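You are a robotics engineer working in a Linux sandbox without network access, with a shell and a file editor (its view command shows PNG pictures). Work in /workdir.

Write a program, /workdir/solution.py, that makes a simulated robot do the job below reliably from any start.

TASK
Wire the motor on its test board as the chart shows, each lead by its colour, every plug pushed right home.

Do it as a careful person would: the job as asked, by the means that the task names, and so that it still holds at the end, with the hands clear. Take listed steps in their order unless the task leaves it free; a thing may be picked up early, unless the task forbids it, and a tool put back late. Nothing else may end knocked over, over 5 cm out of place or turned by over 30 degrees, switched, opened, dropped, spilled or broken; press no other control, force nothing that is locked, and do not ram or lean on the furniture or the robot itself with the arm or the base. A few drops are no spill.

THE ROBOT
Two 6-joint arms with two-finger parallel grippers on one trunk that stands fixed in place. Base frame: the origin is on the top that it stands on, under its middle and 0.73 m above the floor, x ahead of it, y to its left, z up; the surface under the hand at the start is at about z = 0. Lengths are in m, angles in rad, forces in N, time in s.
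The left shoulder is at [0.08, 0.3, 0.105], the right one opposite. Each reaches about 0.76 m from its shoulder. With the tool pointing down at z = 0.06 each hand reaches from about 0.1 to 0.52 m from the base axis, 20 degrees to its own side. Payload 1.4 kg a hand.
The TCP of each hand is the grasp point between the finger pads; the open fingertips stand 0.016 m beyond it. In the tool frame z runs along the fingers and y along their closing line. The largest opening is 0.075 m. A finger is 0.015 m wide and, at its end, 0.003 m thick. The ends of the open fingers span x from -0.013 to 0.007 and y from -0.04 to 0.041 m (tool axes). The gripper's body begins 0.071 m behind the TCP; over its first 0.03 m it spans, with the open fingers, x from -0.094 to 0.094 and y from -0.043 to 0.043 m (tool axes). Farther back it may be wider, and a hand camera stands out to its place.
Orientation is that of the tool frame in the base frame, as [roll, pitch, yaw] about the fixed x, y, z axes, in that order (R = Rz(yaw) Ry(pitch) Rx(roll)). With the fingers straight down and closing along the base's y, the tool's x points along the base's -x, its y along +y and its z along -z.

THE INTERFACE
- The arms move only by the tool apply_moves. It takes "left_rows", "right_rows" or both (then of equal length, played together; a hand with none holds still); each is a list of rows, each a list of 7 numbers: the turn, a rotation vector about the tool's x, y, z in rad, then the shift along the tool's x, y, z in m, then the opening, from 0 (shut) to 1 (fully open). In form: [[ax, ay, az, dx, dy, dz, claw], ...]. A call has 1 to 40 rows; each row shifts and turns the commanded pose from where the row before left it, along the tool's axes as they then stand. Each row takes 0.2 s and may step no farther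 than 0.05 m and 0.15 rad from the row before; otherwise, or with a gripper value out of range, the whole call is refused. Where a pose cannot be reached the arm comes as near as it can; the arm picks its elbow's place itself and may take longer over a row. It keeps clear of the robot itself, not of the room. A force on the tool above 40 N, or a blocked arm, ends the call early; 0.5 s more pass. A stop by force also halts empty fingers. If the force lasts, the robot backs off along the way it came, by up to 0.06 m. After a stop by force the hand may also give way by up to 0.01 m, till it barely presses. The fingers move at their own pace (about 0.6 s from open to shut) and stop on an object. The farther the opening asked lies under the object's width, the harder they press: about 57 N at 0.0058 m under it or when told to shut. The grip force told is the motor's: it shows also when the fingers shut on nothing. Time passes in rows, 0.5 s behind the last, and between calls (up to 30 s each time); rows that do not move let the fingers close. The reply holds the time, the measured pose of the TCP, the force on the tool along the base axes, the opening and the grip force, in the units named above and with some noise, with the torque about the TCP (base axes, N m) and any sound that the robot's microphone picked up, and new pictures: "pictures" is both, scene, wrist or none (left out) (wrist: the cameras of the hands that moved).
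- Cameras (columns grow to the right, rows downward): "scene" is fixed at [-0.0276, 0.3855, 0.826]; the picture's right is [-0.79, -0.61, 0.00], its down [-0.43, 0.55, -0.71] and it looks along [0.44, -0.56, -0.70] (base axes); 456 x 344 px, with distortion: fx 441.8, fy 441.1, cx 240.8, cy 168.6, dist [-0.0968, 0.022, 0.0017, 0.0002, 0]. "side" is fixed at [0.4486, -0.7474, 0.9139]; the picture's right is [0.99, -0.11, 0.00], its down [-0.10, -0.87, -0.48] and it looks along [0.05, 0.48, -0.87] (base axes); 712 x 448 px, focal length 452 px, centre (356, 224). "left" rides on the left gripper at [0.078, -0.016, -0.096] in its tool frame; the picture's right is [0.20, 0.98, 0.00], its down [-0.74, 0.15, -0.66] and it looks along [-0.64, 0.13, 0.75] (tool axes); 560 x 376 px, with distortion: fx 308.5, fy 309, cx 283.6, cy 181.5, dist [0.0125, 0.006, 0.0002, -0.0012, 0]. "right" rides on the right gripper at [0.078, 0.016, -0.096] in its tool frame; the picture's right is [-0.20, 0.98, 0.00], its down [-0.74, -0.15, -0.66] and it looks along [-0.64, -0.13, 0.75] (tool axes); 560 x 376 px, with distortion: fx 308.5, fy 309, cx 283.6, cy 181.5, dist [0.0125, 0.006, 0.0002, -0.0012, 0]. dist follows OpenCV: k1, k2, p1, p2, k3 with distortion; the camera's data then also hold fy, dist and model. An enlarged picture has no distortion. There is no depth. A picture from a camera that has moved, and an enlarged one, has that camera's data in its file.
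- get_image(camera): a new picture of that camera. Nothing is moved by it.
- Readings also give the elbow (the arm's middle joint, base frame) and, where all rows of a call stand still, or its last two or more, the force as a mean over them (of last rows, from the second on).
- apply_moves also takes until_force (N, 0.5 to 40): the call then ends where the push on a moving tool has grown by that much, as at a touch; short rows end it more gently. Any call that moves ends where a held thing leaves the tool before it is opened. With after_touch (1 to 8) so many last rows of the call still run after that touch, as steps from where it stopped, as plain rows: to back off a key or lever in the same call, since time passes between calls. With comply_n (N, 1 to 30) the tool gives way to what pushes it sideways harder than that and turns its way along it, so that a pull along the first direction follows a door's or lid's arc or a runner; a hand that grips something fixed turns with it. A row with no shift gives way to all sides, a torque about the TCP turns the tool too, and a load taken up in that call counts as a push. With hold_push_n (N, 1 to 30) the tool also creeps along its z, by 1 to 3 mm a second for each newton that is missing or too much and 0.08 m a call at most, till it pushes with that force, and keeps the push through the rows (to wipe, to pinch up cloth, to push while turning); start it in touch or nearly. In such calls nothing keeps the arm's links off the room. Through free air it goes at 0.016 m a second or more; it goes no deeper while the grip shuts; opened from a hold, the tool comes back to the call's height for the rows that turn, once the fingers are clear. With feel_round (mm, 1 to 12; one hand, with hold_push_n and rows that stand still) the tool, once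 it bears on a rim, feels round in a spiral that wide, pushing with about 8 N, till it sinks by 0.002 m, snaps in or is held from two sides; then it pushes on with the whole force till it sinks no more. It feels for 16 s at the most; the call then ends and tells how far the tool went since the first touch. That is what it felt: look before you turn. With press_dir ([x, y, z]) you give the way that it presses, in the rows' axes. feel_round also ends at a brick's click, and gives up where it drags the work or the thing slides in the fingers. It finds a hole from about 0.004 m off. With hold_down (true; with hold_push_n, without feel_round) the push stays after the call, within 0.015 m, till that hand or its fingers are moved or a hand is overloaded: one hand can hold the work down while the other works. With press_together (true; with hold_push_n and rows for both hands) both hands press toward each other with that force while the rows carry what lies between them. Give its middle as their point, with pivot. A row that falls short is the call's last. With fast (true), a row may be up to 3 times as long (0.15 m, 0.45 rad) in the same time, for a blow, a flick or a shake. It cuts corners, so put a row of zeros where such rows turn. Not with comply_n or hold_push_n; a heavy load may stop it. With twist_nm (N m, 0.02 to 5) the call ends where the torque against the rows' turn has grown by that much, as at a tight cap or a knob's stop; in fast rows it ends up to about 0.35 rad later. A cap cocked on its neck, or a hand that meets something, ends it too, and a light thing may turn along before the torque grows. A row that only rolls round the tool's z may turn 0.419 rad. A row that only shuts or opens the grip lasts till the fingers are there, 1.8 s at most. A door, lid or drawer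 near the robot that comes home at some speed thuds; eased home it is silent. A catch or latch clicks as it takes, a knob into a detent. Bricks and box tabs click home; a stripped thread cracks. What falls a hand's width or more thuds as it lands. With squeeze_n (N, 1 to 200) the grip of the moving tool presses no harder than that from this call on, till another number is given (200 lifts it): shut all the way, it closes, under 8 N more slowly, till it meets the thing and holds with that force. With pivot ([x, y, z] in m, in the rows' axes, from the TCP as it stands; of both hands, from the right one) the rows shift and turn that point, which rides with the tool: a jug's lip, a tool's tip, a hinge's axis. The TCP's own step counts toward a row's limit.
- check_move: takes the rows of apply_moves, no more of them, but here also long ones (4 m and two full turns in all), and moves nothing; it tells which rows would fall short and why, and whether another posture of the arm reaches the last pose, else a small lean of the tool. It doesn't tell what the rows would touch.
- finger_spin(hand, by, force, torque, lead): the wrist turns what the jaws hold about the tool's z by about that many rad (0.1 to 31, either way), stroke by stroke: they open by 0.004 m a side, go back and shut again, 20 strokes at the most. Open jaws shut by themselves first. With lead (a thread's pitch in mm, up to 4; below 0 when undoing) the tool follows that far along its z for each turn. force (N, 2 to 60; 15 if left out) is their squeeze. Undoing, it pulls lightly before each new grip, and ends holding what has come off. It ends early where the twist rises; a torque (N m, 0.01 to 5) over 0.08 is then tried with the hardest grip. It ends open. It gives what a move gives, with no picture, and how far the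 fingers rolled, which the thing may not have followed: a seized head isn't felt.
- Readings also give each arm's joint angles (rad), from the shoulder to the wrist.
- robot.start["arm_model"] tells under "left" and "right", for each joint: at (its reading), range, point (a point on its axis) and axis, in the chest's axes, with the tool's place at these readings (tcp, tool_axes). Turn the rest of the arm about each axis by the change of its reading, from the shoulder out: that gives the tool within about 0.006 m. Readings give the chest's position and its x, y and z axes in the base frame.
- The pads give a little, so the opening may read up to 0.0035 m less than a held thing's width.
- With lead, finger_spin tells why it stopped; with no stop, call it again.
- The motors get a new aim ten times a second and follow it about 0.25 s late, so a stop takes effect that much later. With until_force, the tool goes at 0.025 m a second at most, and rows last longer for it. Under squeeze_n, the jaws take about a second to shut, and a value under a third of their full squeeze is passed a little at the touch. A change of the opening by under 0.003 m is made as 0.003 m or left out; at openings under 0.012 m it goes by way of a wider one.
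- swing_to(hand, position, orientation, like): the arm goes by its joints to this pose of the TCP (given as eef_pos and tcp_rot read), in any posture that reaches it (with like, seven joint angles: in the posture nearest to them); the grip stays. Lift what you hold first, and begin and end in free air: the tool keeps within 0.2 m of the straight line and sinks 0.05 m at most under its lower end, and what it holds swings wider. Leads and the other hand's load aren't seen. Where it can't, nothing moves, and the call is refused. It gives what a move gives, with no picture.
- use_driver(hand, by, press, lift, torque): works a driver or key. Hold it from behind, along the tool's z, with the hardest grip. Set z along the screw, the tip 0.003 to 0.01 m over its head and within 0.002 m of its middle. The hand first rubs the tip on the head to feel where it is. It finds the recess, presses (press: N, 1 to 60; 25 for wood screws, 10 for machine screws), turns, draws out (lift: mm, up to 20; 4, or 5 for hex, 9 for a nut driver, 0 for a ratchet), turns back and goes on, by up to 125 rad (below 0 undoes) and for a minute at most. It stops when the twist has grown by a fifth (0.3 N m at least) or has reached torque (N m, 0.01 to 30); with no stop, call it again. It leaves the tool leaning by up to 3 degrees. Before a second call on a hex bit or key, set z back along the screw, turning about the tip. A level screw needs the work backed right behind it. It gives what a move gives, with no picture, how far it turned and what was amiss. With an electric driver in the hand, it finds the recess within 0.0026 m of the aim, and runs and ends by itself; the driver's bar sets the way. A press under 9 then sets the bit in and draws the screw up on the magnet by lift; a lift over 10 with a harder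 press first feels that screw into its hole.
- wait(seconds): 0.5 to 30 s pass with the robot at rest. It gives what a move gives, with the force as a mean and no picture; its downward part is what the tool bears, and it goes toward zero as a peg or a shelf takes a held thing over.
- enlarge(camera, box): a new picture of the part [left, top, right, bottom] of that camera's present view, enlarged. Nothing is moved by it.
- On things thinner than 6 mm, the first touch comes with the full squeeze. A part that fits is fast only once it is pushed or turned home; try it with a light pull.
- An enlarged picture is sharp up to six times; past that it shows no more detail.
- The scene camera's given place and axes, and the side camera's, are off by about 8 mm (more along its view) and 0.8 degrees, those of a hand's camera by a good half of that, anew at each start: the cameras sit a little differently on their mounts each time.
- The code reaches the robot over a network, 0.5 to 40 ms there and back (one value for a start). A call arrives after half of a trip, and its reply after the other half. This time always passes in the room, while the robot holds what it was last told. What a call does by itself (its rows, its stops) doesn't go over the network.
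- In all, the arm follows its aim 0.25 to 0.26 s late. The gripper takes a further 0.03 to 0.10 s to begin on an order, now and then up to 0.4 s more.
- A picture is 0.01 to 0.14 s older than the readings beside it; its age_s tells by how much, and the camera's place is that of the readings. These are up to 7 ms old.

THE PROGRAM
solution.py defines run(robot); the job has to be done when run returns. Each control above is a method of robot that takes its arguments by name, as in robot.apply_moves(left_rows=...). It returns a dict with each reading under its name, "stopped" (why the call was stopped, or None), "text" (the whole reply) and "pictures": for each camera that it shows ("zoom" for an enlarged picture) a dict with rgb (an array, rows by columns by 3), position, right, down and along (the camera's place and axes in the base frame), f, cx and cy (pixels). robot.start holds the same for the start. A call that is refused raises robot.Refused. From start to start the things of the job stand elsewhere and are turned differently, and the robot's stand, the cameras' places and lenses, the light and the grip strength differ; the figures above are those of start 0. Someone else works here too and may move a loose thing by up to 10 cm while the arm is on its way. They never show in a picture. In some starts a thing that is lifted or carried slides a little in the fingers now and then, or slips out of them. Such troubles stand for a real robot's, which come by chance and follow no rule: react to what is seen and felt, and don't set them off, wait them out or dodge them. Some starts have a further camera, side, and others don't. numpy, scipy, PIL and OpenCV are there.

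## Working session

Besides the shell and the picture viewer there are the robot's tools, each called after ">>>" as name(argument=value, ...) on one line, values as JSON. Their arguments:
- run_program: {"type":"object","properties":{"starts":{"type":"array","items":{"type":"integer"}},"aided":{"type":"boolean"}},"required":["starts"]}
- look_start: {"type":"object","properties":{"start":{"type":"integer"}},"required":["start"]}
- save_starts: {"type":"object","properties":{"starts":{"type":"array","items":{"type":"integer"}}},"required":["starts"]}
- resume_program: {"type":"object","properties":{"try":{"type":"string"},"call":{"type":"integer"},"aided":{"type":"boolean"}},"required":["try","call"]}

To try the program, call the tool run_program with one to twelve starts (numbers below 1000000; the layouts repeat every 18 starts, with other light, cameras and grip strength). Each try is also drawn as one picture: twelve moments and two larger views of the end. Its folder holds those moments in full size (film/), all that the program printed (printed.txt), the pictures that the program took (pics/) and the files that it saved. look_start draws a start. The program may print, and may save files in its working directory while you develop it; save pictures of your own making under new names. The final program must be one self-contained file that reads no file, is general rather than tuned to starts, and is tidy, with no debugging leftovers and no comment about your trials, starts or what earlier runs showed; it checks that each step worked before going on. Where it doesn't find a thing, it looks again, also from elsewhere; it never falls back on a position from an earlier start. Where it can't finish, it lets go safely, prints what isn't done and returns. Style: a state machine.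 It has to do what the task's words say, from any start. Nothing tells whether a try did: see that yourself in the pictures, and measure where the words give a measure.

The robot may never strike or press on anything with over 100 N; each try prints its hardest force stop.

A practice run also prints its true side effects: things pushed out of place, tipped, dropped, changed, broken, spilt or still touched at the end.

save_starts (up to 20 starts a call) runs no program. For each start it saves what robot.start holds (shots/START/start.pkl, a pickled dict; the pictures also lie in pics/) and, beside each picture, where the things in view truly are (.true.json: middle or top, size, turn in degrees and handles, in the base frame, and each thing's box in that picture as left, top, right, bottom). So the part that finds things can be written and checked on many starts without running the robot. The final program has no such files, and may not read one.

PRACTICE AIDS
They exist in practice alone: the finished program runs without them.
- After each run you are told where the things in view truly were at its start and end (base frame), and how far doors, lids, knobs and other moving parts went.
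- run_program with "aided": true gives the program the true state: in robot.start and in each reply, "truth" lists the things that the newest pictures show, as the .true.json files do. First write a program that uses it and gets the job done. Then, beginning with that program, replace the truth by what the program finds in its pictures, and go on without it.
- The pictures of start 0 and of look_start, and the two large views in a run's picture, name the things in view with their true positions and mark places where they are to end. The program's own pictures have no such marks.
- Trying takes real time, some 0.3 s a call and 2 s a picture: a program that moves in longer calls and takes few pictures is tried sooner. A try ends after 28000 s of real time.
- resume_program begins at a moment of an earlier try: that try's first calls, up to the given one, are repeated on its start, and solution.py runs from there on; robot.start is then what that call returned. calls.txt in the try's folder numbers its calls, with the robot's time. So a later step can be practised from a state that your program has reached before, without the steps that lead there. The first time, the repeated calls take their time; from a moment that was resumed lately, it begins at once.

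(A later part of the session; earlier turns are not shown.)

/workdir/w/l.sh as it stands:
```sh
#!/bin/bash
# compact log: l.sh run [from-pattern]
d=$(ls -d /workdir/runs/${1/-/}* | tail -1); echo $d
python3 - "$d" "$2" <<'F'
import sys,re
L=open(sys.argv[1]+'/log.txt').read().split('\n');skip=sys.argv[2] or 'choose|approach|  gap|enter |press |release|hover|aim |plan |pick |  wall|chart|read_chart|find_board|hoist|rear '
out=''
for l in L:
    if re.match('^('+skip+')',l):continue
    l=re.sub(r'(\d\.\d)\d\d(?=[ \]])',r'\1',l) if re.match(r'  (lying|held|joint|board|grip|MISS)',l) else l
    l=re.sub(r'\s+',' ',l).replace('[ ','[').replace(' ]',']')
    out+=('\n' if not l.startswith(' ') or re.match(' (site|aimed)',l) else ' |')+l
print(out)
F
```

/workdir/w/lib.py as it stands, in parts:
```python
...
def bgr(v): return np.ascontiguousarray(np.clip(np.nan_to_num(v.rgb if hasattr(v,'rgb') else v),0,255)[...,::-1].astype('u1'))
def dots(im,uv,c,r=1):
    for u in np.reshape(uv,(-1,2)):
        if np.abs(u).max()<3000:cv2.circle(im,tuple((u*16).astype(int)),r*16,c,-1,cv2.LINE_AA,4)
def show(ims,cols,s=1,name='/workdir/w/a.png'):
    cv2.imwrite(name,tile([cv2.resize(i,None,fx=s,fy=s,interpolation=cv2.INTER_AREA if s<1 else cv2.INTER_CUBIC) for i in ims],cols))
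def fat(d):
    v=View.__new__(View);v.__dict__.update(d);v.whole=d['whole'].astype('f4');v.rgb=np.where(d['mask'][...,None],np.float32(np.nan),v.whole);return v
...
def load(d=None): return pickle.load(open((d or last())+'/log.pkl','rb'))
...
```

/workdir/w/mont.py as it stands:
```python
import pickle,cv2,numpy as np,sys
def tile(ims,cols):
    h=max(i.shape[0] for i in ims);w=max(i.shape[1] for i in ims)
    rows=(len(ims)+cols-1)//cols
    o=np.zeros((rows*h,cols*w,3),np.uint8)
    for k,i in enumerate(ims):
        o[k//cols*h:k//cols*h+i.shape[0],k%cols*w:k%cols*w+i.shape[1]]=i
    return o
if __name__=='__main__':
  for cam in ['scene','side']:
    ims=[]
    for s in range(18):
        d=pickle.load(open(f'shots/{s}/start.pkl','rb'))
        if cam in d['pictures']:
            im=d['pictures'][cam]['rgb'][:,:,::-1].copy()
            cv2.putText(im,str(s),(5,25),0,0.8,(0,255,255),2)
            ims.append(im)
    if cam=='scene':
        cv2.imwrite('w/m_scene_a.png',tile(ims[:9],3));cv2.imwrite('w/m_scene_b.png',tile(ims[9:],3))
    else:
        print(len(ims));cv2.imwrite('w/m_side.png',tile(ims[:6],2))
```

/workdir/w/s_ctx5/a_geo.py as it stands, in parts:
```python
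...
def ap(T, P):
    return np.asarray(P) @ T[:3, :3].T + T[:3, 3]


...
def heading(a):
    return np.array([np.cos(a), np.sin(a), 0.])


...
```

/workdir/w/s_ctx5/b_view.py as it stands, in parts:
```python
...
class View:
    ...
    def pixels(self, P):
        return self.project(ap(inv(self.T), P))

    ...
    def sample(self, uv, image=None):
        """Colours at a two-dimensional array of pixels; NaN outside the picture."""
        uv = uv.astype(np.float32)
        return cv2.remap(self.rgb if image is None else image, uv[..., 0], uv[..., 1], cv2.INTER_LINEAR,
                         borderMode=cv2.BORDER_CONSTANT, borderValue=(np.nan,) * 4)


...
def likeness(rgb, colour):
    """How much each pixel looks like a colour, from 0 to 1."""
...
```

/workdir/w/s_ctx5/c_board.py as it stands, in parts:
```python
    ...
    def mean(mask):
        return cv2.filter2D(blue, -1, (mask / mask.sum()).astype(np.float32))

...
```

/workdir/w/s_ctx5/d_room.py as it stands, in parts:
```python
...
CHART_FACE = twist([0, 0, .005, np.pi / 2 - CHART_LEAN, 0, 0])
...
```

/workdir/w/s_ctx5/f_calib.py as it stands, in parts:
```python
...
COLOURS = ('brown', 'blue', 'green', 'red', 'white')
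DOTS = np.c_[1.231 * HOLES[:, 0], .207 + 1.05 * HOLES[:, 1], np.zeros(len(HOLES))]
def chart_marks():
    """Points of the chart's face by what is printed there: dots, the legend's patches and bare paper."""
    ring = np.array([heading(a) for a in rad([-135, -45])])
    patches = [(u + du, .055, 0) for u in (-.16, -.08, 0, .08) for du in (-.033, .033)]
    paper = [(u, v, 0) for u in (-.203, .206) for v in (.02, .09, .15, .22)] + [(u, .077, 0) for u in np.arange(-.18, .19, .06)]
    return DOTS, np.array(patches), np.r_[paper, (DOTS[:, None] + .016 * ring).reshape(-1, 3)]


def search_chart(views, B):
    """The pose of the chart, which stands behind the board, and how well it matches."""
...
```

```bash
cd /workdir; cp solution.py w/sol_039.py; cp -r s w/s_039; cat runs/039_start13/log.txt | cut -c1-200; bash w/l.sh 039_start0 | cut -c1-900
```

```text
find_board  None call 0
cal left 10 0.92 True [-0.693 -0.458 -1.674 -0.946 -0.101  0.029] [0.297 0.131] -91.65308798116504
read_chart  None call 38
chart 0.78 [0.577 0.122 0.   ] -91.19472174506038 None
TROUBLE a place is out of reach
find_board  None call 39
read_chart  None call 40
chart 0.78 [0.577 0.122 0.   ] -91.2085636527326 None
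TROUBLE a place is out of reach
find_board  None call 41
read_chart  None call 42
chart 0.79 [0.577 0.122 0.   ] -90.29183118052327 None
TROUBLE a place is out of reach
finish  None call 43
cpu 25.158118342
/workdir/runs/039_start0

cal right 8 1.03 True [-0.493 0.323 -0.031 0.048 2.653 0.039] [0.354 -0.155] -46.76755345185285
seek brown L call 32 | plan right [0.246 0.109 0.006] -175 1.54 1 [0. -15. 10.] | lying True [-2.1 3.6 0.] 0 1.69 fit [-0.4 -0.6 1.6] [0.6 -0.4] 0.81 | lying True [-0.0 0.8 -1.6] -1 1.62 fit [0.91 -1.3 0.9] [0.8 0.6] 0.65 | grip 0.0106 [-4.92 1.97 14.6] 100 | spot [-0.32 0.02 0.]
 site [-0.158 0.01 0.028] 0 [66. 34.379] | arc 3.3:49+34/26 2.3:33+34/27 1.5:13+27/29 1.5:7+20/32 | held [13.4 -0.0 44.9] [32.1 0.0] 0.96 | held [12.9 -0.3 46.0] [33.3 -0.04] 0.91 | joint [13.0 -0.2 45.9] [33.1 -0.0] 0.93 | board [-0.5 0.6 1.7] [0.9 0.0 -0.2] 10 0 0 8 0 0 0 0 0 0
 aimed 0.7 [-0.2 0.1 -4.4 -0.2 -0.3 -0.2] | entry [0.5 -1.3 3.7] 8N [1.8 -1.2 11.6 0. -0.8 0.] | press 15:14.0/13.3 18:19.1/14.2* 21:20.4/17.1 [4. 1.1 20.4 0.8 -1.5 -0.1] | board [-1.4 1.5 2.2] [0.9 -0.0 -0.1] 8 0 0 4 0 0 0 0 0 0 | out L -0.1 0.68
seek brown U1 call 142 | plan right [-0.337 -0.007 0.006] -153 1.68 1 [0. 0. -5.] | lying True [3.5 -8.3 0.] 0 1.78 fit [-1.09 0.9 4.34] [1.2 0.2] 0.65 | lying True [3.2 -1.2 -4.34] -1 1.79 fit [0.7 0.1 4.6] [0.2 7.5] 0.54 | grip 0.0103 [-1.2 -2.5 13.8] 93
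 site [-0.158 0.01 0.028] 0 [66. 26.858] | arc 3.3:48+27/28 2.3:33+27/28 1.5:22+20/31 1.5:14+17/33 | held [20.47 -0.1 47.3] [30.6 0.1] 1.04 | held [20.7 0.1 46.6] [29.9 0.2] 0.97 | joint [20.6 -0.0 46.8] [30.3 0.1] 1.01 | board [-0.6 -0.0 0.7] [0.4 -0.0 -0.2] 8 0 0 10 0 10 10 10 10 4
 aimed 0.7 [0.4 0.2 -1.6 -0. -0.6 -0.] | entry [0.3 -1.3 1.1] [-0.3 -0.2 3.7] 8N [0.6 -0.4 11.2 0.2 -1. -0.2] | press 15:13.6/12.8 18:18.5/13.9* 21:19.5/17.6 [3.5 0.6 19.5 0.6 -1.8 -0.4] | board [-0.7 0.9 1.04] [0.5 -0.1 0.1] 8 0 0 8 0 8 10 10 10 9 | out U1 0.0 0.62
seek blue N call 225 | plan right [0.211 -0.162 0.006] -159 1.36 1 [0. 0. -5.] | lying True [-3.4 2.85 0.] 1 1.77 fit [-1.8 0.7 1.3] [0.07 0.5] 0.79 | lying True [2.4 -0.5 -1.3] 0 1.76 fit [-2.44 1.0 2.0] [0.6 0.0] 0.74 | grip 0.0106 [-1.3 0.7 8.3] 85 | spot [-0.32 0.02 0.]
 site [-0.158 -0.034 0.028] 0 [66. 19.22] | arc 3.3:42+18/23 2.3:17+15/27 1.5:5+16/31 | held [6.79 -0.2 47.7] [17.0 -0.1] 0.83 | held [6.6 0.0 48.0] [17.2 0.1] 0.96 | joint [6.6 -0.0 48.1] [17.2 0.0] 0.92 | board [0.4 0.6 2.25] [0.9 -0.1 -0.1] 2 10 4 8 9 0 2 0 0 0
 aimed 0.7 [0. 0.3 -1.6 0.5 -0.6 -0.4] | entry [0.6 -0.9 0.8] [0.8 -0.3 3.6] 8N [1.5 -0.1 10.8 0.4 -0.8 0.2] | press 15:12.6/12.6 18:13.5/15.5 21:17.8/17.1* 24:18.0/19.3 [2.8 0.8 18. 0.9 -1.2 0.1] | board [0.1 1.1 2.5] [1.0 -0.0 -0.0] 4 6 0 8 7 8 8 0 0 0 | out N -0.8 0.64
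seek blue U2 call 331 | plan right [-0.271 0.11 0.006] 138 1.77 -1 [0. -5. 15.] | lying True [0.6 -1.7 0.] -1 1.79 fit [-1.6 -11.0 9.9] [0.8 1.4] 0.75 | lying False [0. 0. 0.] 0 0.75 fit [1.83 -0.8 0.0] [-0.3 1.6] 0.8 | grip 0.0106 [-5.7 -1.5 8.9] -82
lay blue U2 call 356 | laid [-0.24 0. 0.006] 0
seek blue U2 call 365 | plan right [-0.268 0.038 0.006] -160 1.65 1 [0. 0. -5.] | lying True [-6.7 -10.1 0.] 1 1.75 fit [0.1 0.8 7.0] [0.0 0.4] 0.65 | lying True [1.67 -1.1 -7.0] 0 1.77 fit [-2.0 1.63 7.6] [0.0 0.1] 0.63 | grip 0.0106 [-3.2 0.1 8.6] 85
 site [-0.158 -0.034 0.028] 0 [66. 19.013] | arc 3.3:41+18/25 2.3:23+16/30 1.5:13+17/34 | held [15.3 -0.1 43.5] [36.0 0.1] 1.01 | held [15.5 -0.1 43.1] [35.4 -0.07] 1.03 | joint [15.4 -0.1 43.3] [35.8 0.0] 1.01 | board [-0.7 -0.4 0.5] [0.2 0.0 -0.2] 4 2 0 8 10 10 7 10 8 10
 aimed 0.6 [0.1 -0.2 -1.8 0.4 -0.5 -0.1] | entry [-0.6 -0.3 2.8] 8N [1.1 -1.2 8.5 -0.7 -0.3 -0.3] | press 15:13.5/10.2 18:14.2/11.7 21:16.2/13.9 24:21.2/13.9* 27:21.5/16.6 [5.3 -1. 21.5 -0.2 -1.5 -0.6] | board [-1.0 0.7 0.9] [0.3 0.0 0.0] 0 0 0 8 6 10 10 10 10 10 | out U2 -0.3 0.73
seek green PE call 441 | plan right [0.185 0.248 0.006] 155 1.31 1 [0. -35. -5.] | lying True [-3.1 5.6 0.] 4 1.78 fit [-1.0 0.0 2.4] [1.2 0.4] 0.73 | lying True [2.1 -1.2 -2.4] -1 1.73 fit [-2.4 1.5 3.1] [0.9 -0.54] 0.68 | grip 0.0099 [-0.8 -1.83 14.0] 85 | spot [-0.3 0.02 0.]
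lay green PE call 489 | laid [-0.24 -0.09 0.006] 0
seek green PE call 498 | plan right [-0.258 -0.081 0.006] -64 1.52 1 [0. 0. -5.] | lying True [-1.6 -2.5 -0.] -3 1.74 fit [-1.5 -1.5 7.03] [1.5 -6.9] 0.58 | lying True [-0.0 6.5 -7.03] -5 1.74 fit [-2.7 -1.6 10.8] [-2.7 -9.1] 0.56 | grip 0.0 [-5.6 4.4 6.3] 75
TROUBLE the grip missed the plug
drop green PE call 519
seek green PE call 522 | plan right [-0.294 -0.09 0.006] -93 1.57 1 [0. -10. -5.] | lying True [5.1 -4.59 -0.] 1 1.65 fit [-0.8 -0.3 7.4] [0.9 0.1] 0.69 | lying True [2.9 1.1 -7.4] -1 1.69 fit [-3.6 -1.1 8.6] [0.8 0.5] 0.71 | grip 0.0106 [-6.0 0.3 8.7] 95
 site [-0.158 -0.089 0.028] 0 [66. 29.179] | arc 3.3:49+29/26 2.3:34+29/31 1.5:26+23/33 1.5:23+18/35 2.0:19+18/36 2.3:15+18/35 | held [16.1 0.1 37.9] [40.8 0.3] 1.0
 site [-0.158 -0.078 0.028] 0 [23.834 17.] | arc 3.3:16+18/27 3.1:15+17/29 | held [13.5 0.1 39.7] [36.8 0.2] 1.01 | held [13.19 0.0 40.5] [37.9 0.3] 0.9 | joint [13.4 0.0 39.9] [37.2 -0.0] 0.95 | board [-1.2 1.1 1.8] [1.0 0.3 -0.1] 8 8 10 2 8 0 0 0 0 0
 aimed 0.6 [0.3 0.1 -3.6 0.1 -0.1 -0.5] | entry [0.6 -0.2 2.2] [-0.3 0.5 3.2] 8N [0.5 1.4 10. 0.4 -0.2 -0.3] | press 15:13.2/10.5 18:14.2/14.1 21:19.9/14.2* 24:20.1/15.6 [3.5 3.6 20.1 1.2 -1.3 -0.4] | board [-0.4 1.02 1.8] [1.1 0.3 -0.1] 8 4 8 2 1 0 0 0 0 0 | out PE -0.1 0.56
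seek green E call 623 | plan right [-0.326 -0.056 0.006] 174 1.71 1 [12. 0. -10.] | lying True [3.9 -11.88 -0.] -1 1.76 fit [-0.6 0.5 1.3] [1.9 -0.8] 0.62 | lying True [0.4 -0.1 -1.3] -1 1.75 fit [-1.9 1.7 7.5] [0.58 -0.9] 0.59 | grip 0.0106 [-2.9 -1.2 9.4] 84
 site [-0.158 -0.078 0.028] 0 [66. 18.061] | arc 3.3:47+17/27 2.3:33+18/29 1.5:20+17/32 1.5:13+17/36 | held [18.1 -0.0 43.2] [38.13 0.2] 1.04 | held [17.9 -0.0 43.6] [38.85 0.3] 0.94 | joint [18.2 -0.1 42.8] [37.8 0.0] 1.01 | board [-0.5 0.6 -0.18] [0.8 0.1 -0.0] 8 7 8 8 8 10 10 10 10 0
 aimed 0.8 [0.4 0.4 -1.6 0.1 -0.8 -0.1] | entry [-0.2 -0. 2.1] [-0. 0.1 3.4] 8N [1. 0.4 10.6 -0.1 -1.1 -0.1] | press 15:12.9/13.0 18:14.4/15.6 21:20.1/15.0* 24:20.8/16.5 [4.6 1.3 20.8 0.2 -2.1 -0.1] | board [-0.1 0.5 0.3] [0.74 0.1 -0.0] 8 6 8 8 8 8 10 10 10 2 | out E -0.3 0.65
seek red C1 call 712 | plan right [0.229 0.033 0.006] -179 1.72 1 [0. -5. 5.] | lying True [-3.6 2.4 -0.] 0 1.76 fit [1.4 -0.9 0.3] [0.8 -1.0] 0.66 | lying True [-0.2 1.7 -0.3] -1 1.69 fit [0.4 -0.3 1.73] [0.93 -0.9] 0.77 | grip 0.0106 [-4.5 4.4 10.3] 94 | spot [0.32 -0.12 0.]
 site [0.156 -0.034 0.028] 180 [66. 28.029] | arc 3.3:44+28/23 2.3:21+20/25 1.5:11+17/31 | held [13.1 -0.0 43.9] [29.42 -0.0] 0.91 | held [12.4 -0.2 45.6] [31.3 0.1] 1.0 | joint [12.7 -0.18 44.97] [30.5 0.0] 0.98 | board [-0.9 2.2 -0.4] [0.04 -0.1 0.2] 0 0 0 0 0 0 0 0 10 9
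 aimed 0.7 [-0.4 -0.2 -2. 0.2 -0.6 -0.1] | entry [-0.4 0.5 2.2] [-0.6 0.4 4.2] 8N [0.5 -0. 12.2 0.1 -0.8 0.6] | press 15:14.9/14.5 18:19.7/15.2* 21:20.2/19.0 [3.4 -0.6 20.2 0.1 -1.7 0.5] | board [-0.9 1.6 0.1] [-0.0 -0.2 0.0] 0 0 0 0 0 0 0 0 8 6 | out C1 -0.4 0.63
seek red Z1 call 812 | plan right [0.245 -0.121 0.006] -57 1.43 1 [0. 0. -5.] | lying True [-0.0 4.6 -0.] 1 1.79 fit [-0.9 -1.4 1.2] [1.3 0.8] 0.68 | lying True [0.4 0.1 -1.2] -1 1.79 fit [-0.8 -0.9 1.8] [1.2 1.8] 0.66 | grip 0.0106 [-2.0 -1.5 8.0] 87
 site [0.156 -0.034 0.028] 180 [66. 20.591] | arc 3.3:46+20/23 2.3:29+20/29 1.5:16+17/33 | held [18.9 -0.1 42.6] [36.2 -0.3] 0.91 | held [17.6 -0.43 45.8] [37.6 -0.1] 1.05 | joint [18.2 -0.4 44.4] [38.0 -0.3] 0.89 | board [-1.8 2.01 -0.2] [0.4 -0.0 0.32] 0 0 0 0 0 0 10 5 8 10
 aimed 0.5 [0. 0. -2. 0.1 -0.6 -0.4] | entry [-0.7 -0.5 1.1] [-1.8 -0.1 4.5] 8N [-0.5 -0.4 12.2 0.4 -0.6 0.2] | press 15:15.7/12.2 18:17.3/15.5 21:22.8/14.9* 24:25.1/17.6 [4.2 1. 25.1 0.7 -2. 0.1] | board [-1.0 1.1 -0.4] [0.2 -0.1 0.0] 0 0 0 0 0 0 8 0 8 10 | out Z1 0.2 0.66
seek white C2 call 890 | plan right [0.23 -0.045 0.006] 172 1.75 1 [0. 0. -5.] | lying True [-2.1 -0.2 -0.] 0 1.71 fit [0.3 -0.0 2.1] [0.4 0.2] 0.78 | lying True [-0.84 0.6 -2.1] 0 1.73 fit [1.1 -0.8 1.5] [-0.2 -0.0] 0.78 | grip 0.0106 [-2.9 -0.13 8.6] 85 | spot [0.34 -0.12 0.]
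 site [0.156 -0.078 0.028] 180 [66. 18.737] | arc 3.3:38+17/21 2.3:14+15/27 | held [16.3 0.0 43.5] [31.75 -0.08] 0.93 | held [16.4 -0.0 43.7] [32.2 -0.1] 1.0 | joint [16.33 -0.0 43.9] [32.2 -0.0] 0.97 | board [-1.1 1.9 -0.7] [0.0 -0.1 0.22] 0 0 0 0 0 0 0 0 8 10
 aimed 0.7 [0.2 0.2 -1. -0. -0.4 0.3] | entry [0.1 0.5 2.6] 8N [1. -0.2 6. 0.4 0.1 -0.] | press 15:12.7/9.0 18:13.8/10.5 21:15.0/13.9 24:19.1/14.5* 27:20.4/17.0 [5.5 -1.3 20.4 0.2 -1.3 -0.3] | board [-1.3 1.1 -0.27] [-0.0 0.1 0.1] 0 0 0 0 0 0 0 0 8 6 | out C2 0.9 0.64
seek white Z2 call 992 | plan right [0.278 -0.143 0.006] -43 1.76 1 [0. 0. -5.] | lying True [-0.4 2.81 -0.] 0 1.76 fit [-0.1 -1.5 4.1] [0.0 2.8] 0.61 | lying True [-1.1 -1.0 -4.1] 0 1.7 fit [0.1 -0.8 3.3] [0.2 0.2] 0.63 | grip 0.0106 [-0.0 -0.6 6.88] 86
 site [0.156 -0.078 0.028] 180 [66. 20.] | arc 3.3:42+19/23 2.3:21+16/26 1.5:11+17/34 | held [15.7 -0.0 45.3] [28.6 -0.2] 0.92 | held [15.9 0.1 44.97] [28.43 -0.4] 0.89 | joint [15.9 0.0 45.16] [28.6 -0.2] 0.9 | board [-1.0 1.6 -0.3] [0.5 -0.1 0.1] 5 0 0 8 4 8 6 10 8 6
 aimed 0.7 [-0.1 0.4 -1.7 0.1 -0.7 -0.2] | entry [-0.4 0.4 -0.9] [-0. -0.4 -0.6] [-0.3 -1. -0.2] [-0.3 0.3 -0.6] 8N [1.4 1.2 9.6 0.2 -0.8 0.2] | press 15:11.3/13.7 18:12.2/15.5 21:15.0/18.3 24:20.1/17.0* 27:20.5/20.0 [5.8 2.3 20.5 0.4 -2.2 0.2] | board [-0.2 0.4 -0.0] [0.5 -0.2 -0.06] 8 2 0 8 2 6 4 6 8 6 | out Z2 1.1 0.6
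inspect white Z2 call 1077 | board [-0.35 2.3 0.1] [0.8 0.1 0.2] 6 4 5 8 7 8 8 6 8 6 | out L 0.7 0.52 | out N 0.3 0.56 | out PE -0.6 0.62 | out U1 0.4 0.67
inspect white None call 1084 | board [0.4 0.9 0.1] [0.7 -0.1 0.0] 8 6 8 8 8 8 4 7 8 6 | out U2 0.3 0.68 | out E -0.6 0.65 | out Z2 0.7 0.54
inspect white None call 1090 | board [0.4 0.2 0.1] [0.3 -0.2 0.0] 8 0 0 6 4 5 8 6 4 7 | out Z1 0.4 0.63 | out C1 0.4 0.54 | out C2 -0.1 0.63
inspect white None call 1096
finish white None call 1096
cpu 99.437674577
```

View /workdir/runs/039_start0/film.png

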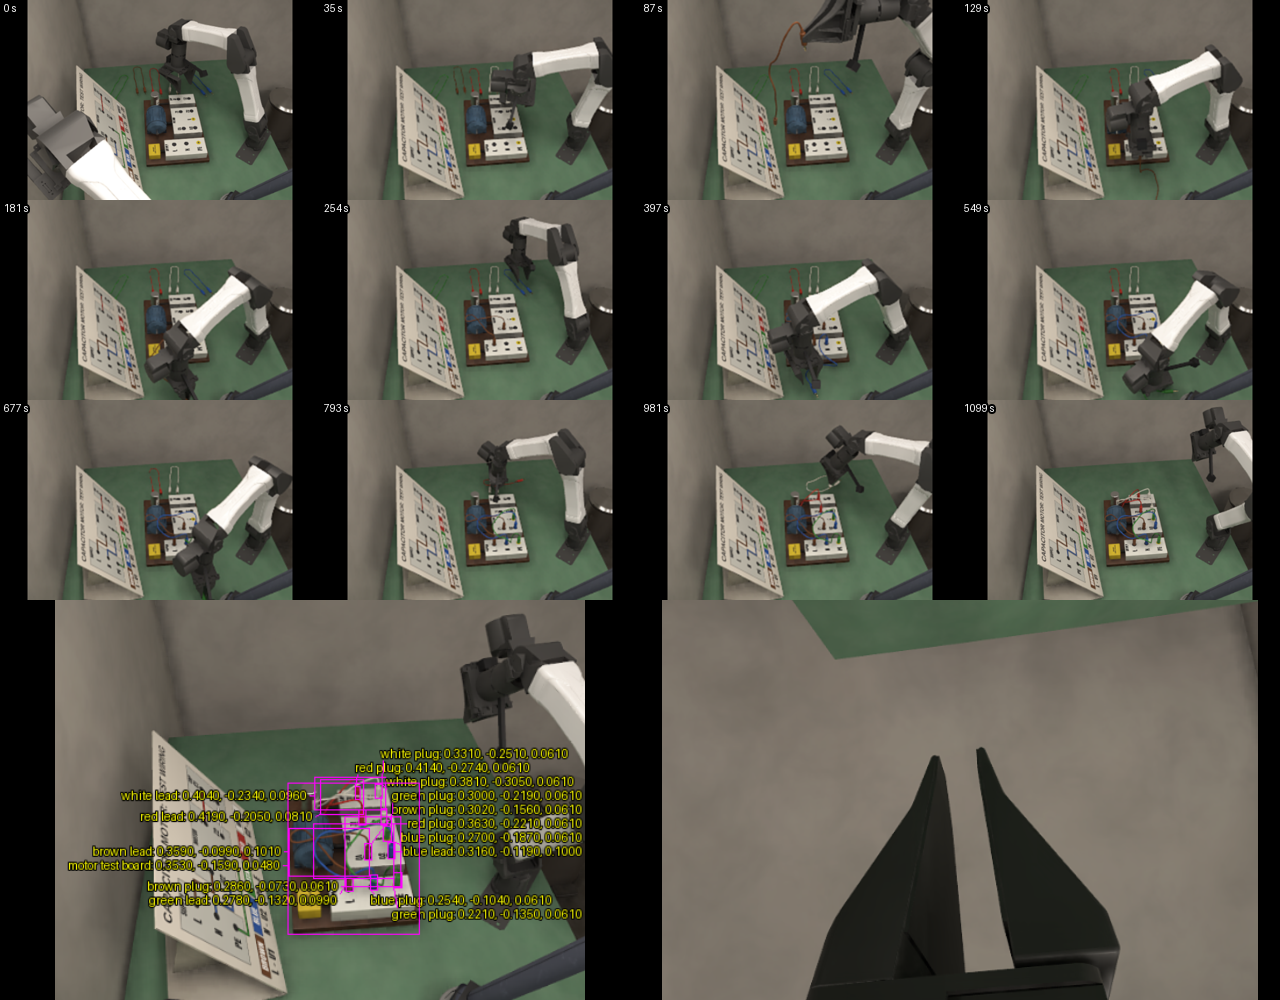

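```bash
cd /workdir; cat > w/odd.py <<'E'
import sys,glob,re
for d in sorted(glob.glob(f'/workdir/runs/{sys.argv[1]}*')):
    try:L=open(d+'/log.txt').read().split('\n')
    except Exception as e:print(d,e);continue
    st='';out=[];n={}
    for l in L:
        w=l.split()
        if not w:continue
        if 'call' in w and not l.startswith(' '):
            st=f"{w[0]} {w[-3]}@{w[-1]}";n[w[0]]=n.get(w[0],0)+1
            if w[0] in('reseat','unplug'):out.append(st.upper())
        if w[0]=='cal':out.append(f'cal {w[1][0]} {w[2]} {w[3]} {w[4]}')
        if w[0]=='chart':out.append(f"chart {w[1]} {'None' if 'None' in l else ''}")
        if w[0] in('TROUBLE','Traceback') or 'Error' in w[0]:out.append(f'[{st}: {l[8:70] if w[0]=="TROUBLE" else l[:90]}]')
        if w[0] in('MISS','ASTRAY'):out.append(f'{w[0]}({st})')
        if w[0]=='press' and l.startswith(' ') and '*' not in l:out.append(f'NOSNAP({st})')
        if w[0]=='out' and (float(w[2])>1.3 or float(w[3])<.45):out.append(f'out({st}:{w[1]} {w[2]} {w[3]})')
        if w[0]=='held' and float(w[-1])<.75:out.append(f'weak({st} {w[-1]})')
    print(d[14:],st,'|',' '.join(f'{k}{n.get(k,0)}' for k in('pick','hoist','lay','rear','enter','release')),'|',' '.join(out))
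E
python3 w/odd.py 039; cat > w/t17.py <<'E'
exec(open('w/lib.py').read())
r=[r for r in load(sys.argv[1]) if r['tag']=='chart'][0];vs=[fat(v) for v in r['views']];sc,C=search_chart(vs,r['B']);ims=[]
around = np.array([(r_ * heading(a) + s * heading(a + np.pi / 2)) for a in np.arange(4) * np.pi / 2 for s in np.linspace(-.005, .005, 9) for r_ in (.012, .015, .018)])
Pp = ap(C @ CHART_FACE, DOTS[:, None] + around)
for v in vs:
    im=bgr(v);dots(im,v.pixels(ap(C@CHART_FACE,np.concatenate(chart_marks()))),(0,255,255));ims.append(im)
    rgb=v.sample(v.pixels(Pp));ev=np.array([likeness(rgb, colour).reshape(len(DOTS), -1, 3).mean(2).max(1) for colour in COLOURS[:4]])
    print(' | '.join(''.join(str(min(9,int(x*10))) for x in e) for e in ev))
show(ims,4,.65)
E
python3 w/t17.py runs/039_start13
```

```text
039_start0 finish None@1096 | pick13 hoist5 lay2 rear13 enter10 release10 | cal r 8 1.03 True chart 0.74  [pick PE@505: the grip missed the plug]
039_start13 finish None@43 | pick0 hoist0 lay0 rear0 enter0 release0 | cal l 10 0.92 True chart 0.78 None [read_chart None@38: a place is out of reach] chart 0.78 None [read_chart None@40: a place is out of reach] chart 0.79 None [read_chart None@42: a place is out of reach]
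039_start6 finish None@1244 | pick16 hoist5 lay4 rear14 enter11 release10 | cal r 9 0.74 True chart 0.87  [pick U2@335: the grip missed the plug] [pick U2@359: a move was stopped: stopped in row 2 (right hand): the force o] [rear Z1@875: the plug is not held by its body] MISS(enter C2@1069) [inspect None@1241: a place is out of reach] [inspect None@1242: a place is out of reach] [inspect None@1243: a place is out of reach]
039_start9 enter C2@1297 | pick14 hoist6 lay4 rear14 enter14 release8 | cal l 8 0.83 True chart 0.8  [approach U1@143: the plug is not where it was] [approach U1@151: the plug is not where it was] MISS(enter U1@234) cal r 9 0.78 True MISS(enter PE@669) MISS(enter PE@687) NOSNAP(press E@829) [pick Z1@1037: the grip missed the plug] MISS(enter Z1@1171)
0009000000 | 0000900000 | 0000080000 | 0000000000
0009000000 | 0000900000 | 0000060000 | 0000009090
0000000000 | 0000000000 | 0000000000 | 0000000000
0000000000 | 0000000000 | 0090080000 | 0000009090
0000000000 | 0000000000 | 0000000000 | 0000000000
0000000000 | 0000600000 | 0000090000 | 0000009000
0000000000 | 0000000000 | 0000000000 | 0000000000
0000000000 | 0000000000 | 0000000000 | 0000000000
0000000000 | 0000000000 | 0000000000 | 0000000000
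0000000000 | 0000900000 | 0070000000 | 0000000090
```

View /workdir/w/a.png

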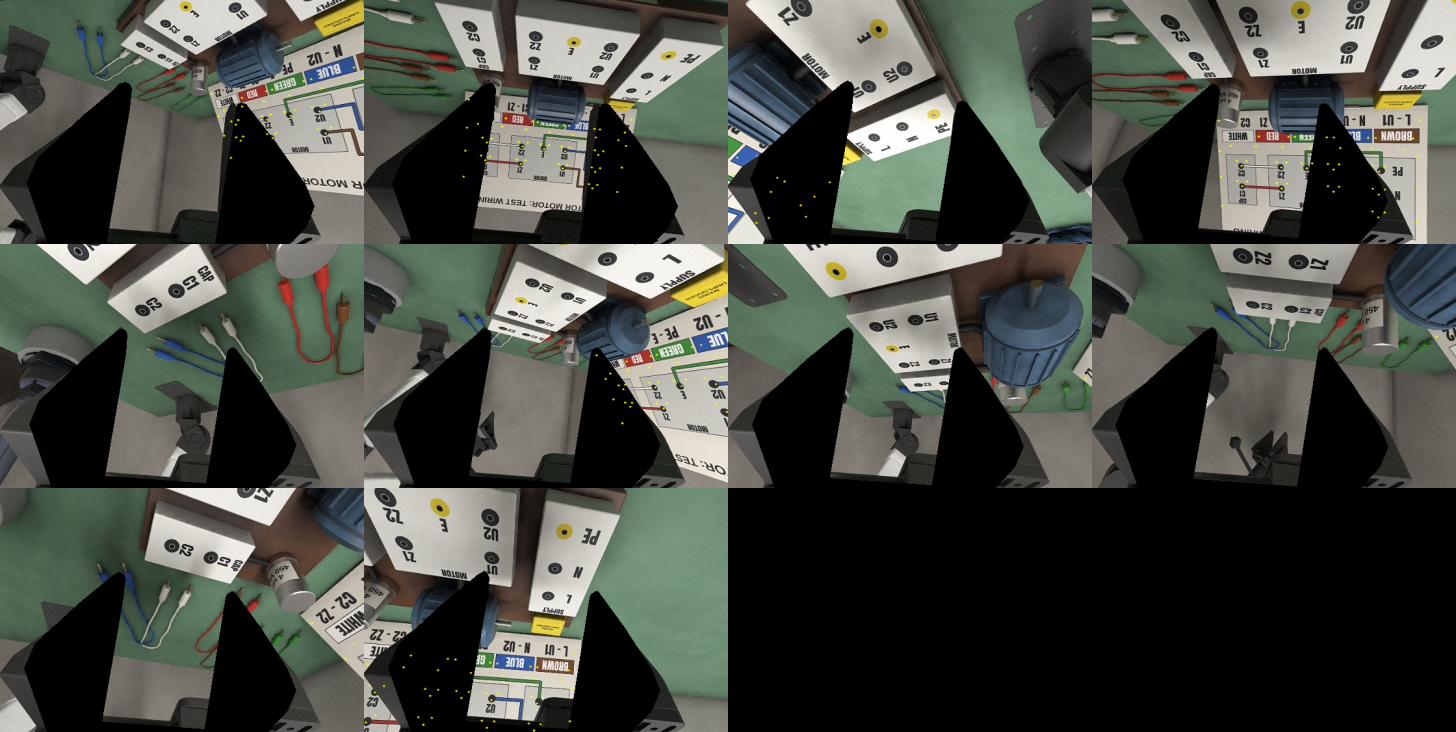

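```bash
cd /workdir; bash w/l.sh 039_start6 | sed -n '/seek blue U2/,/seek green PE/p' | cut -c1-700; echo; bash w/l.sh 039_start6 | sed -n '/seek red Z1/,/seek white Z2/p' | cut -c1-700; python3 w/f.py 039_start6 film 6 0.55
```

```text
seek blue U2 call 325 | plan right [-0.169 -0.143 0.006] -93 1.72 1 [-12. 0. 10.] | lying True [1.8 2.7 0.] -2 1.75 fit [-3.4 1.5 5.2] [0.5 2.5] 0.73 | lying True [3.6 -2.3 -5.2] -1 1.75 fit [-2.5 1.0 4.7] [0.2 2.81] 0.65 | grip 0.0 [-7.6 -1.6 18.4] 92
TROUBLE the grip missed the plug
drop blue U2 call 349
seek blue U2 call 352 | plan right [-0.172 -0.141 0.006] -92 1.58 1 [0. 10. 5.] | lying True [-1.5 -1.8 0.] 0 1.71 fit [-2.5 0.9 5.1] [-1.1 2.8] 0.68 | lying True [3.7 -0.1 -5.1] 0 1.72 fit [-2.4 1.0 4.2] [-0.1 2.6] 0.7
TROUBLE a move was stopped: stopped in row 2 (right hand): the force on the tool passed its limit at 40 N (the readings are from after the stop); the commanded pose is now the measured one
drop blue U2 call 373
seek blue U2 call 377 | plan right [-0.162 -0.143 0.006] -81 1.62 1 [-12. 15. 0.] | lying True [2.7 -3.2 0.] 2 1.62 fit [-1.1 1.5 4.7] [-1.9 2.7] 0.7 | lying True [-4.1 1.2 -4.7] 1 1.51 fit [3.6 -0.3 4.2] [0.3 0.7] 0.75 | lying True [-4.2 0.3 -4.2] 2 1.46 fit [5.2 -0.9 4.8] [-2.7 -3.4] 0.45 | grip 0.0105 [-2.1 2.9 12.5] -85
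lay blue U2 call 403 | laid [-0.24 -0.12 0.006] 0
seek blue U2 call 411 | plan right [-0.243 -0.115 0.006] -124 1.62 1 [0. 0. -5.] | lying True [1.5 -2.5 0.] 1 1.7 fit [-1.4 0.2 2.6] [-0.5 0.6] 0.71 | lying True [1.1 0.3 -2.6] 1 1.75 fit [-1.4 0.3 2.5] [-0.4 0.72] 0.73 | grip 0.0105 [-2.3 -2.1 9.66] 86
 site [-0.158 -0.034 0.028] 0 [66. 19.734] | arc 3.3:53+20/28 2.4:39+20/30 1.5:33+18/32 1.5:24+18/34 1.5:15+18/35 | held [18.4 -0.0 42.5] [38.7 -0.2] 1.02 | held [18.3 -0.2 42.9] [39.5 -0.2] 0.91 | joint [18.5 -0.2 42.4] [38.8 -0.4] 1.01 | board [-1.3 1.0 0.3] [0.1 0.3 0.0] 8 8 10 6 10 10 10 10 4 0
 aimed 0.7 [-0.5 0.1 -2.9 0.4 -0.4 -0.3] | entry [-0.1 -0.7 2.] [-0.8 0.4 3.9] 8N [-0.5 1.3 9.9 0.8 -0.5 0.3] | press 15:13.0/13.5 18:14.9/15.2 21:19.1/13.7* 24:19.3/18.3 [1.5 5.5 19.3 1.7 -0.9 0.7] | board [-1.3 1.2 0.5] [0.1 0.3 0.0] 6 8 10 2 8 10 10 10 7 0 | out U2 0.6 0.68
seek green PE call 503 | plan right [0.21 0.258 0.006] 179 1.66 1 [0. -10. -5.] | lying True [1.9 -2.5 0.] 0 1.74 fit [0.5 -1.9 -10.3] [0.0 -0.7] 0.67 | lying True [0.7 3.7 10.3] 0 1.71 fit [0.0 0.6 -3.2] [0.2 0.2] 0.76 | grip 0.0105 [-2.7 9.6 10.4] 85 | spot [-0.32 -0.06 0.]

seek red Z1 call 816 | plan right [0.206 0.172 0.006] 75 1.53 -1 [0. 0. -5.] | lying True [0.0 1.3 0.] 0 1.69 fit [1.6 -0.9 -1.1] [0.9 -0.8] 0.77 | lying True [-0.6 -0.2 1.1] -1 1.67 fit [0.0 -0.8 -1.4] [1.1 -0.8] 0.74 | grip 0.0108 [0.1 0.7 9.0] -94
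lay red Z1 call 836 | laid [0.24 0.09 0.006] 0
seek red Z1 call 844 | plan right [0.147 0.208 0.006] 125 1.48 -1 [0. 0. 15.] | lying True [0.1 -1.1 0.] 4 1.62 fit [-0.6 -0.1 1.9] [-0.9 -6.78] 0.68 | lying True [1.7 -0.21 -1.9] -2 1.78 fit [1.0 -0.71 0.2] [2.7 -7.7] 0.75 | lying True [-0.1 3.4 -0.2] -2 1.78 fit [0.6 -0.3 -1.15] [2.3 -8.3] 0.7 | grip 0.0105 [1.8 -2.4 10.2] 52
 site [0.156 -0.034 0.028] 180 [35.01 17.] | arc 3.3:14+16/26 | held [27.9 0.6 48.12] [37.2 0.8] 1.0
TROUBLE the plug is not held by its body
lay red Z1 call 899 | laid [0.24 0.09 0.006] 0
seek red Z1 call 907 | plan right [0.223 0.088 0.006] -176 1.69 1 [0. 0. -5.] | lying True [0.46 0.5 0.] -2 1.72 fit [0.23 -1.3 -1.3] [1.5 0.4] 0.72 | lying True [1.0 2.3 1.3] -2 1.74 fit [0.3 -1.0 -1.4] [2.2 0.1] 0.76 | grip 0.0105 [-4.9 1.6 9.9] 85
 site [0.156 -0.034 0.028] 180 [66. 19.095] | arc 3.3:46+19/29 2.3:35+19/33 1.7:24+18/33 1.5:11+17/35 | held [14.6 -0.4 42.0] [37.5 -1.1] 0.94 | held [14.0 -0.5 43.34] [39.3 -0.4] 0.97 | joint [14.4 -0.4 42.4] [38.2 -0.9] 0.98 | board [-1.19 1.1 -0.04] [-0.1 0.3 0.0] 0 0 0 2 0 0 10 10 8 10
 aimed 0.5 [-0.1 0.3 -3.3 0.3 -0.1 0.3] | entry [-0.2 0.9 3.] 8N [1. 1.1 6.7 0.1 -0.4 -0.2] | press 15:13.1/8.6 18:14.1/10.6 21:15.2/14.2 24:19.5/14.6* 27:19.6/16.0 [4. 4.3 19.6 1.1 -1.6 -0.3] | board [-1.1 1.0 -0.] [-0.0 0.2 0.0] 0 0 0 0 0 0 8 6 8 10 | out Z1 0.6 0.59
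seek white C2 call 989 | plan right [0.275 -0.04 0.006] -168 1.7 1 [0. 0. -5.] | lying True [-0.1 -0.1 0.] 0 1.71 fit [-0.2 1.7 0.5] [-0.1 0.3] 0.8 | lying True [1.2 -0.6 -0.5] 0 1.73 fit [-0.2 1.6 0.5] [0.2 0.4] 0.82 | grip 0.0108 [-3.2 2.1 9.3] 85 | spot [0.34 0.02 0.]
 site [0.156 -0.078 0.028] 180 [66. 19.102] | arc 3.3:52+19/26 2.3:34+19/27 1.5:18+17/31 1.5:10+17/35 | held [12.9 0.1 42.9] [27.8 -0.2] 0.96 | held [13.8 0.5 41.2] [26.6 -0.1] 0.88 | joint [13.57 0.32 41.7] [27.1 -0.5] 0.93 | board [-0.1 -0.6 0.0] [-0.15 0.0 0.1] 0 4 5 5 6 7 0 10 8 10
 aimed 0.7 [-0.3 0.5 -2.8 0. -0.3 -0.4] | entry [-0.7 0.4 -1.8] [-0.1 0.4 -0.4] [-0.2 -0.1 -0.4] [-0.1 0.3 -0.4] 8N [1.3 2.2 3.1 -0.1 -1.4 -0.3] | board [-0.3 -1.0 0.1] [-0.1 -0.0 -0.1] 0 2 4 0 4 7 0 10 7 8 | held [13.4 0.3 42.0] [27.4 -0.0] 0.81 | joint [13.4 0.3 42.1] [27.4 -0.0] 0.9 | MISS [2.6 0.2 2.3] [5.0 1.1 -2.5] | board [-0.8 -0.7 0.2] [-0.1 0.0 -0.0] 0 4 4 4 5 7 0 10 8 10
 aimed 0.5 [0. 0.3 -3.3 -0.3 -0.2 0.2] | entry [0.3 0.7 2.5] 8N [1.1 1.4 7.6 0.2 -0.1 0.2] | press 15:10.1/7.0 18:11.1/11.1 21:12.8/14.0 24:13.3/15.5 27:16.9/14.8* 30:17.0/19.9 [3.7 1.8 17. 0.5 -1. -0.1] | board [-0.2 -0.9 0.0] [-0.0 0.0 -0.08] 0 4 6 7 6 7 6 10 7 4 | out C2 0.1 0.51
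seek white Z2 call 1120 | plan right [0.209 0.116 0.006] 69 1.63 -1 [0. 0. -5.] | lying True [1.6 2.6 0.] 1 1.7 fit [0.5 -0.54 0.1] [0.7 -1.3] 0.8 | lying True [-0.01 2.6 -0.1] 0 1.61 fit [0.4 -0.56 -0.5] [0.3 -0.9] 0.8 | grip 0.0105 [-2.6 1.0 8.6] -94
/workdir/runs/039_start6 46
```

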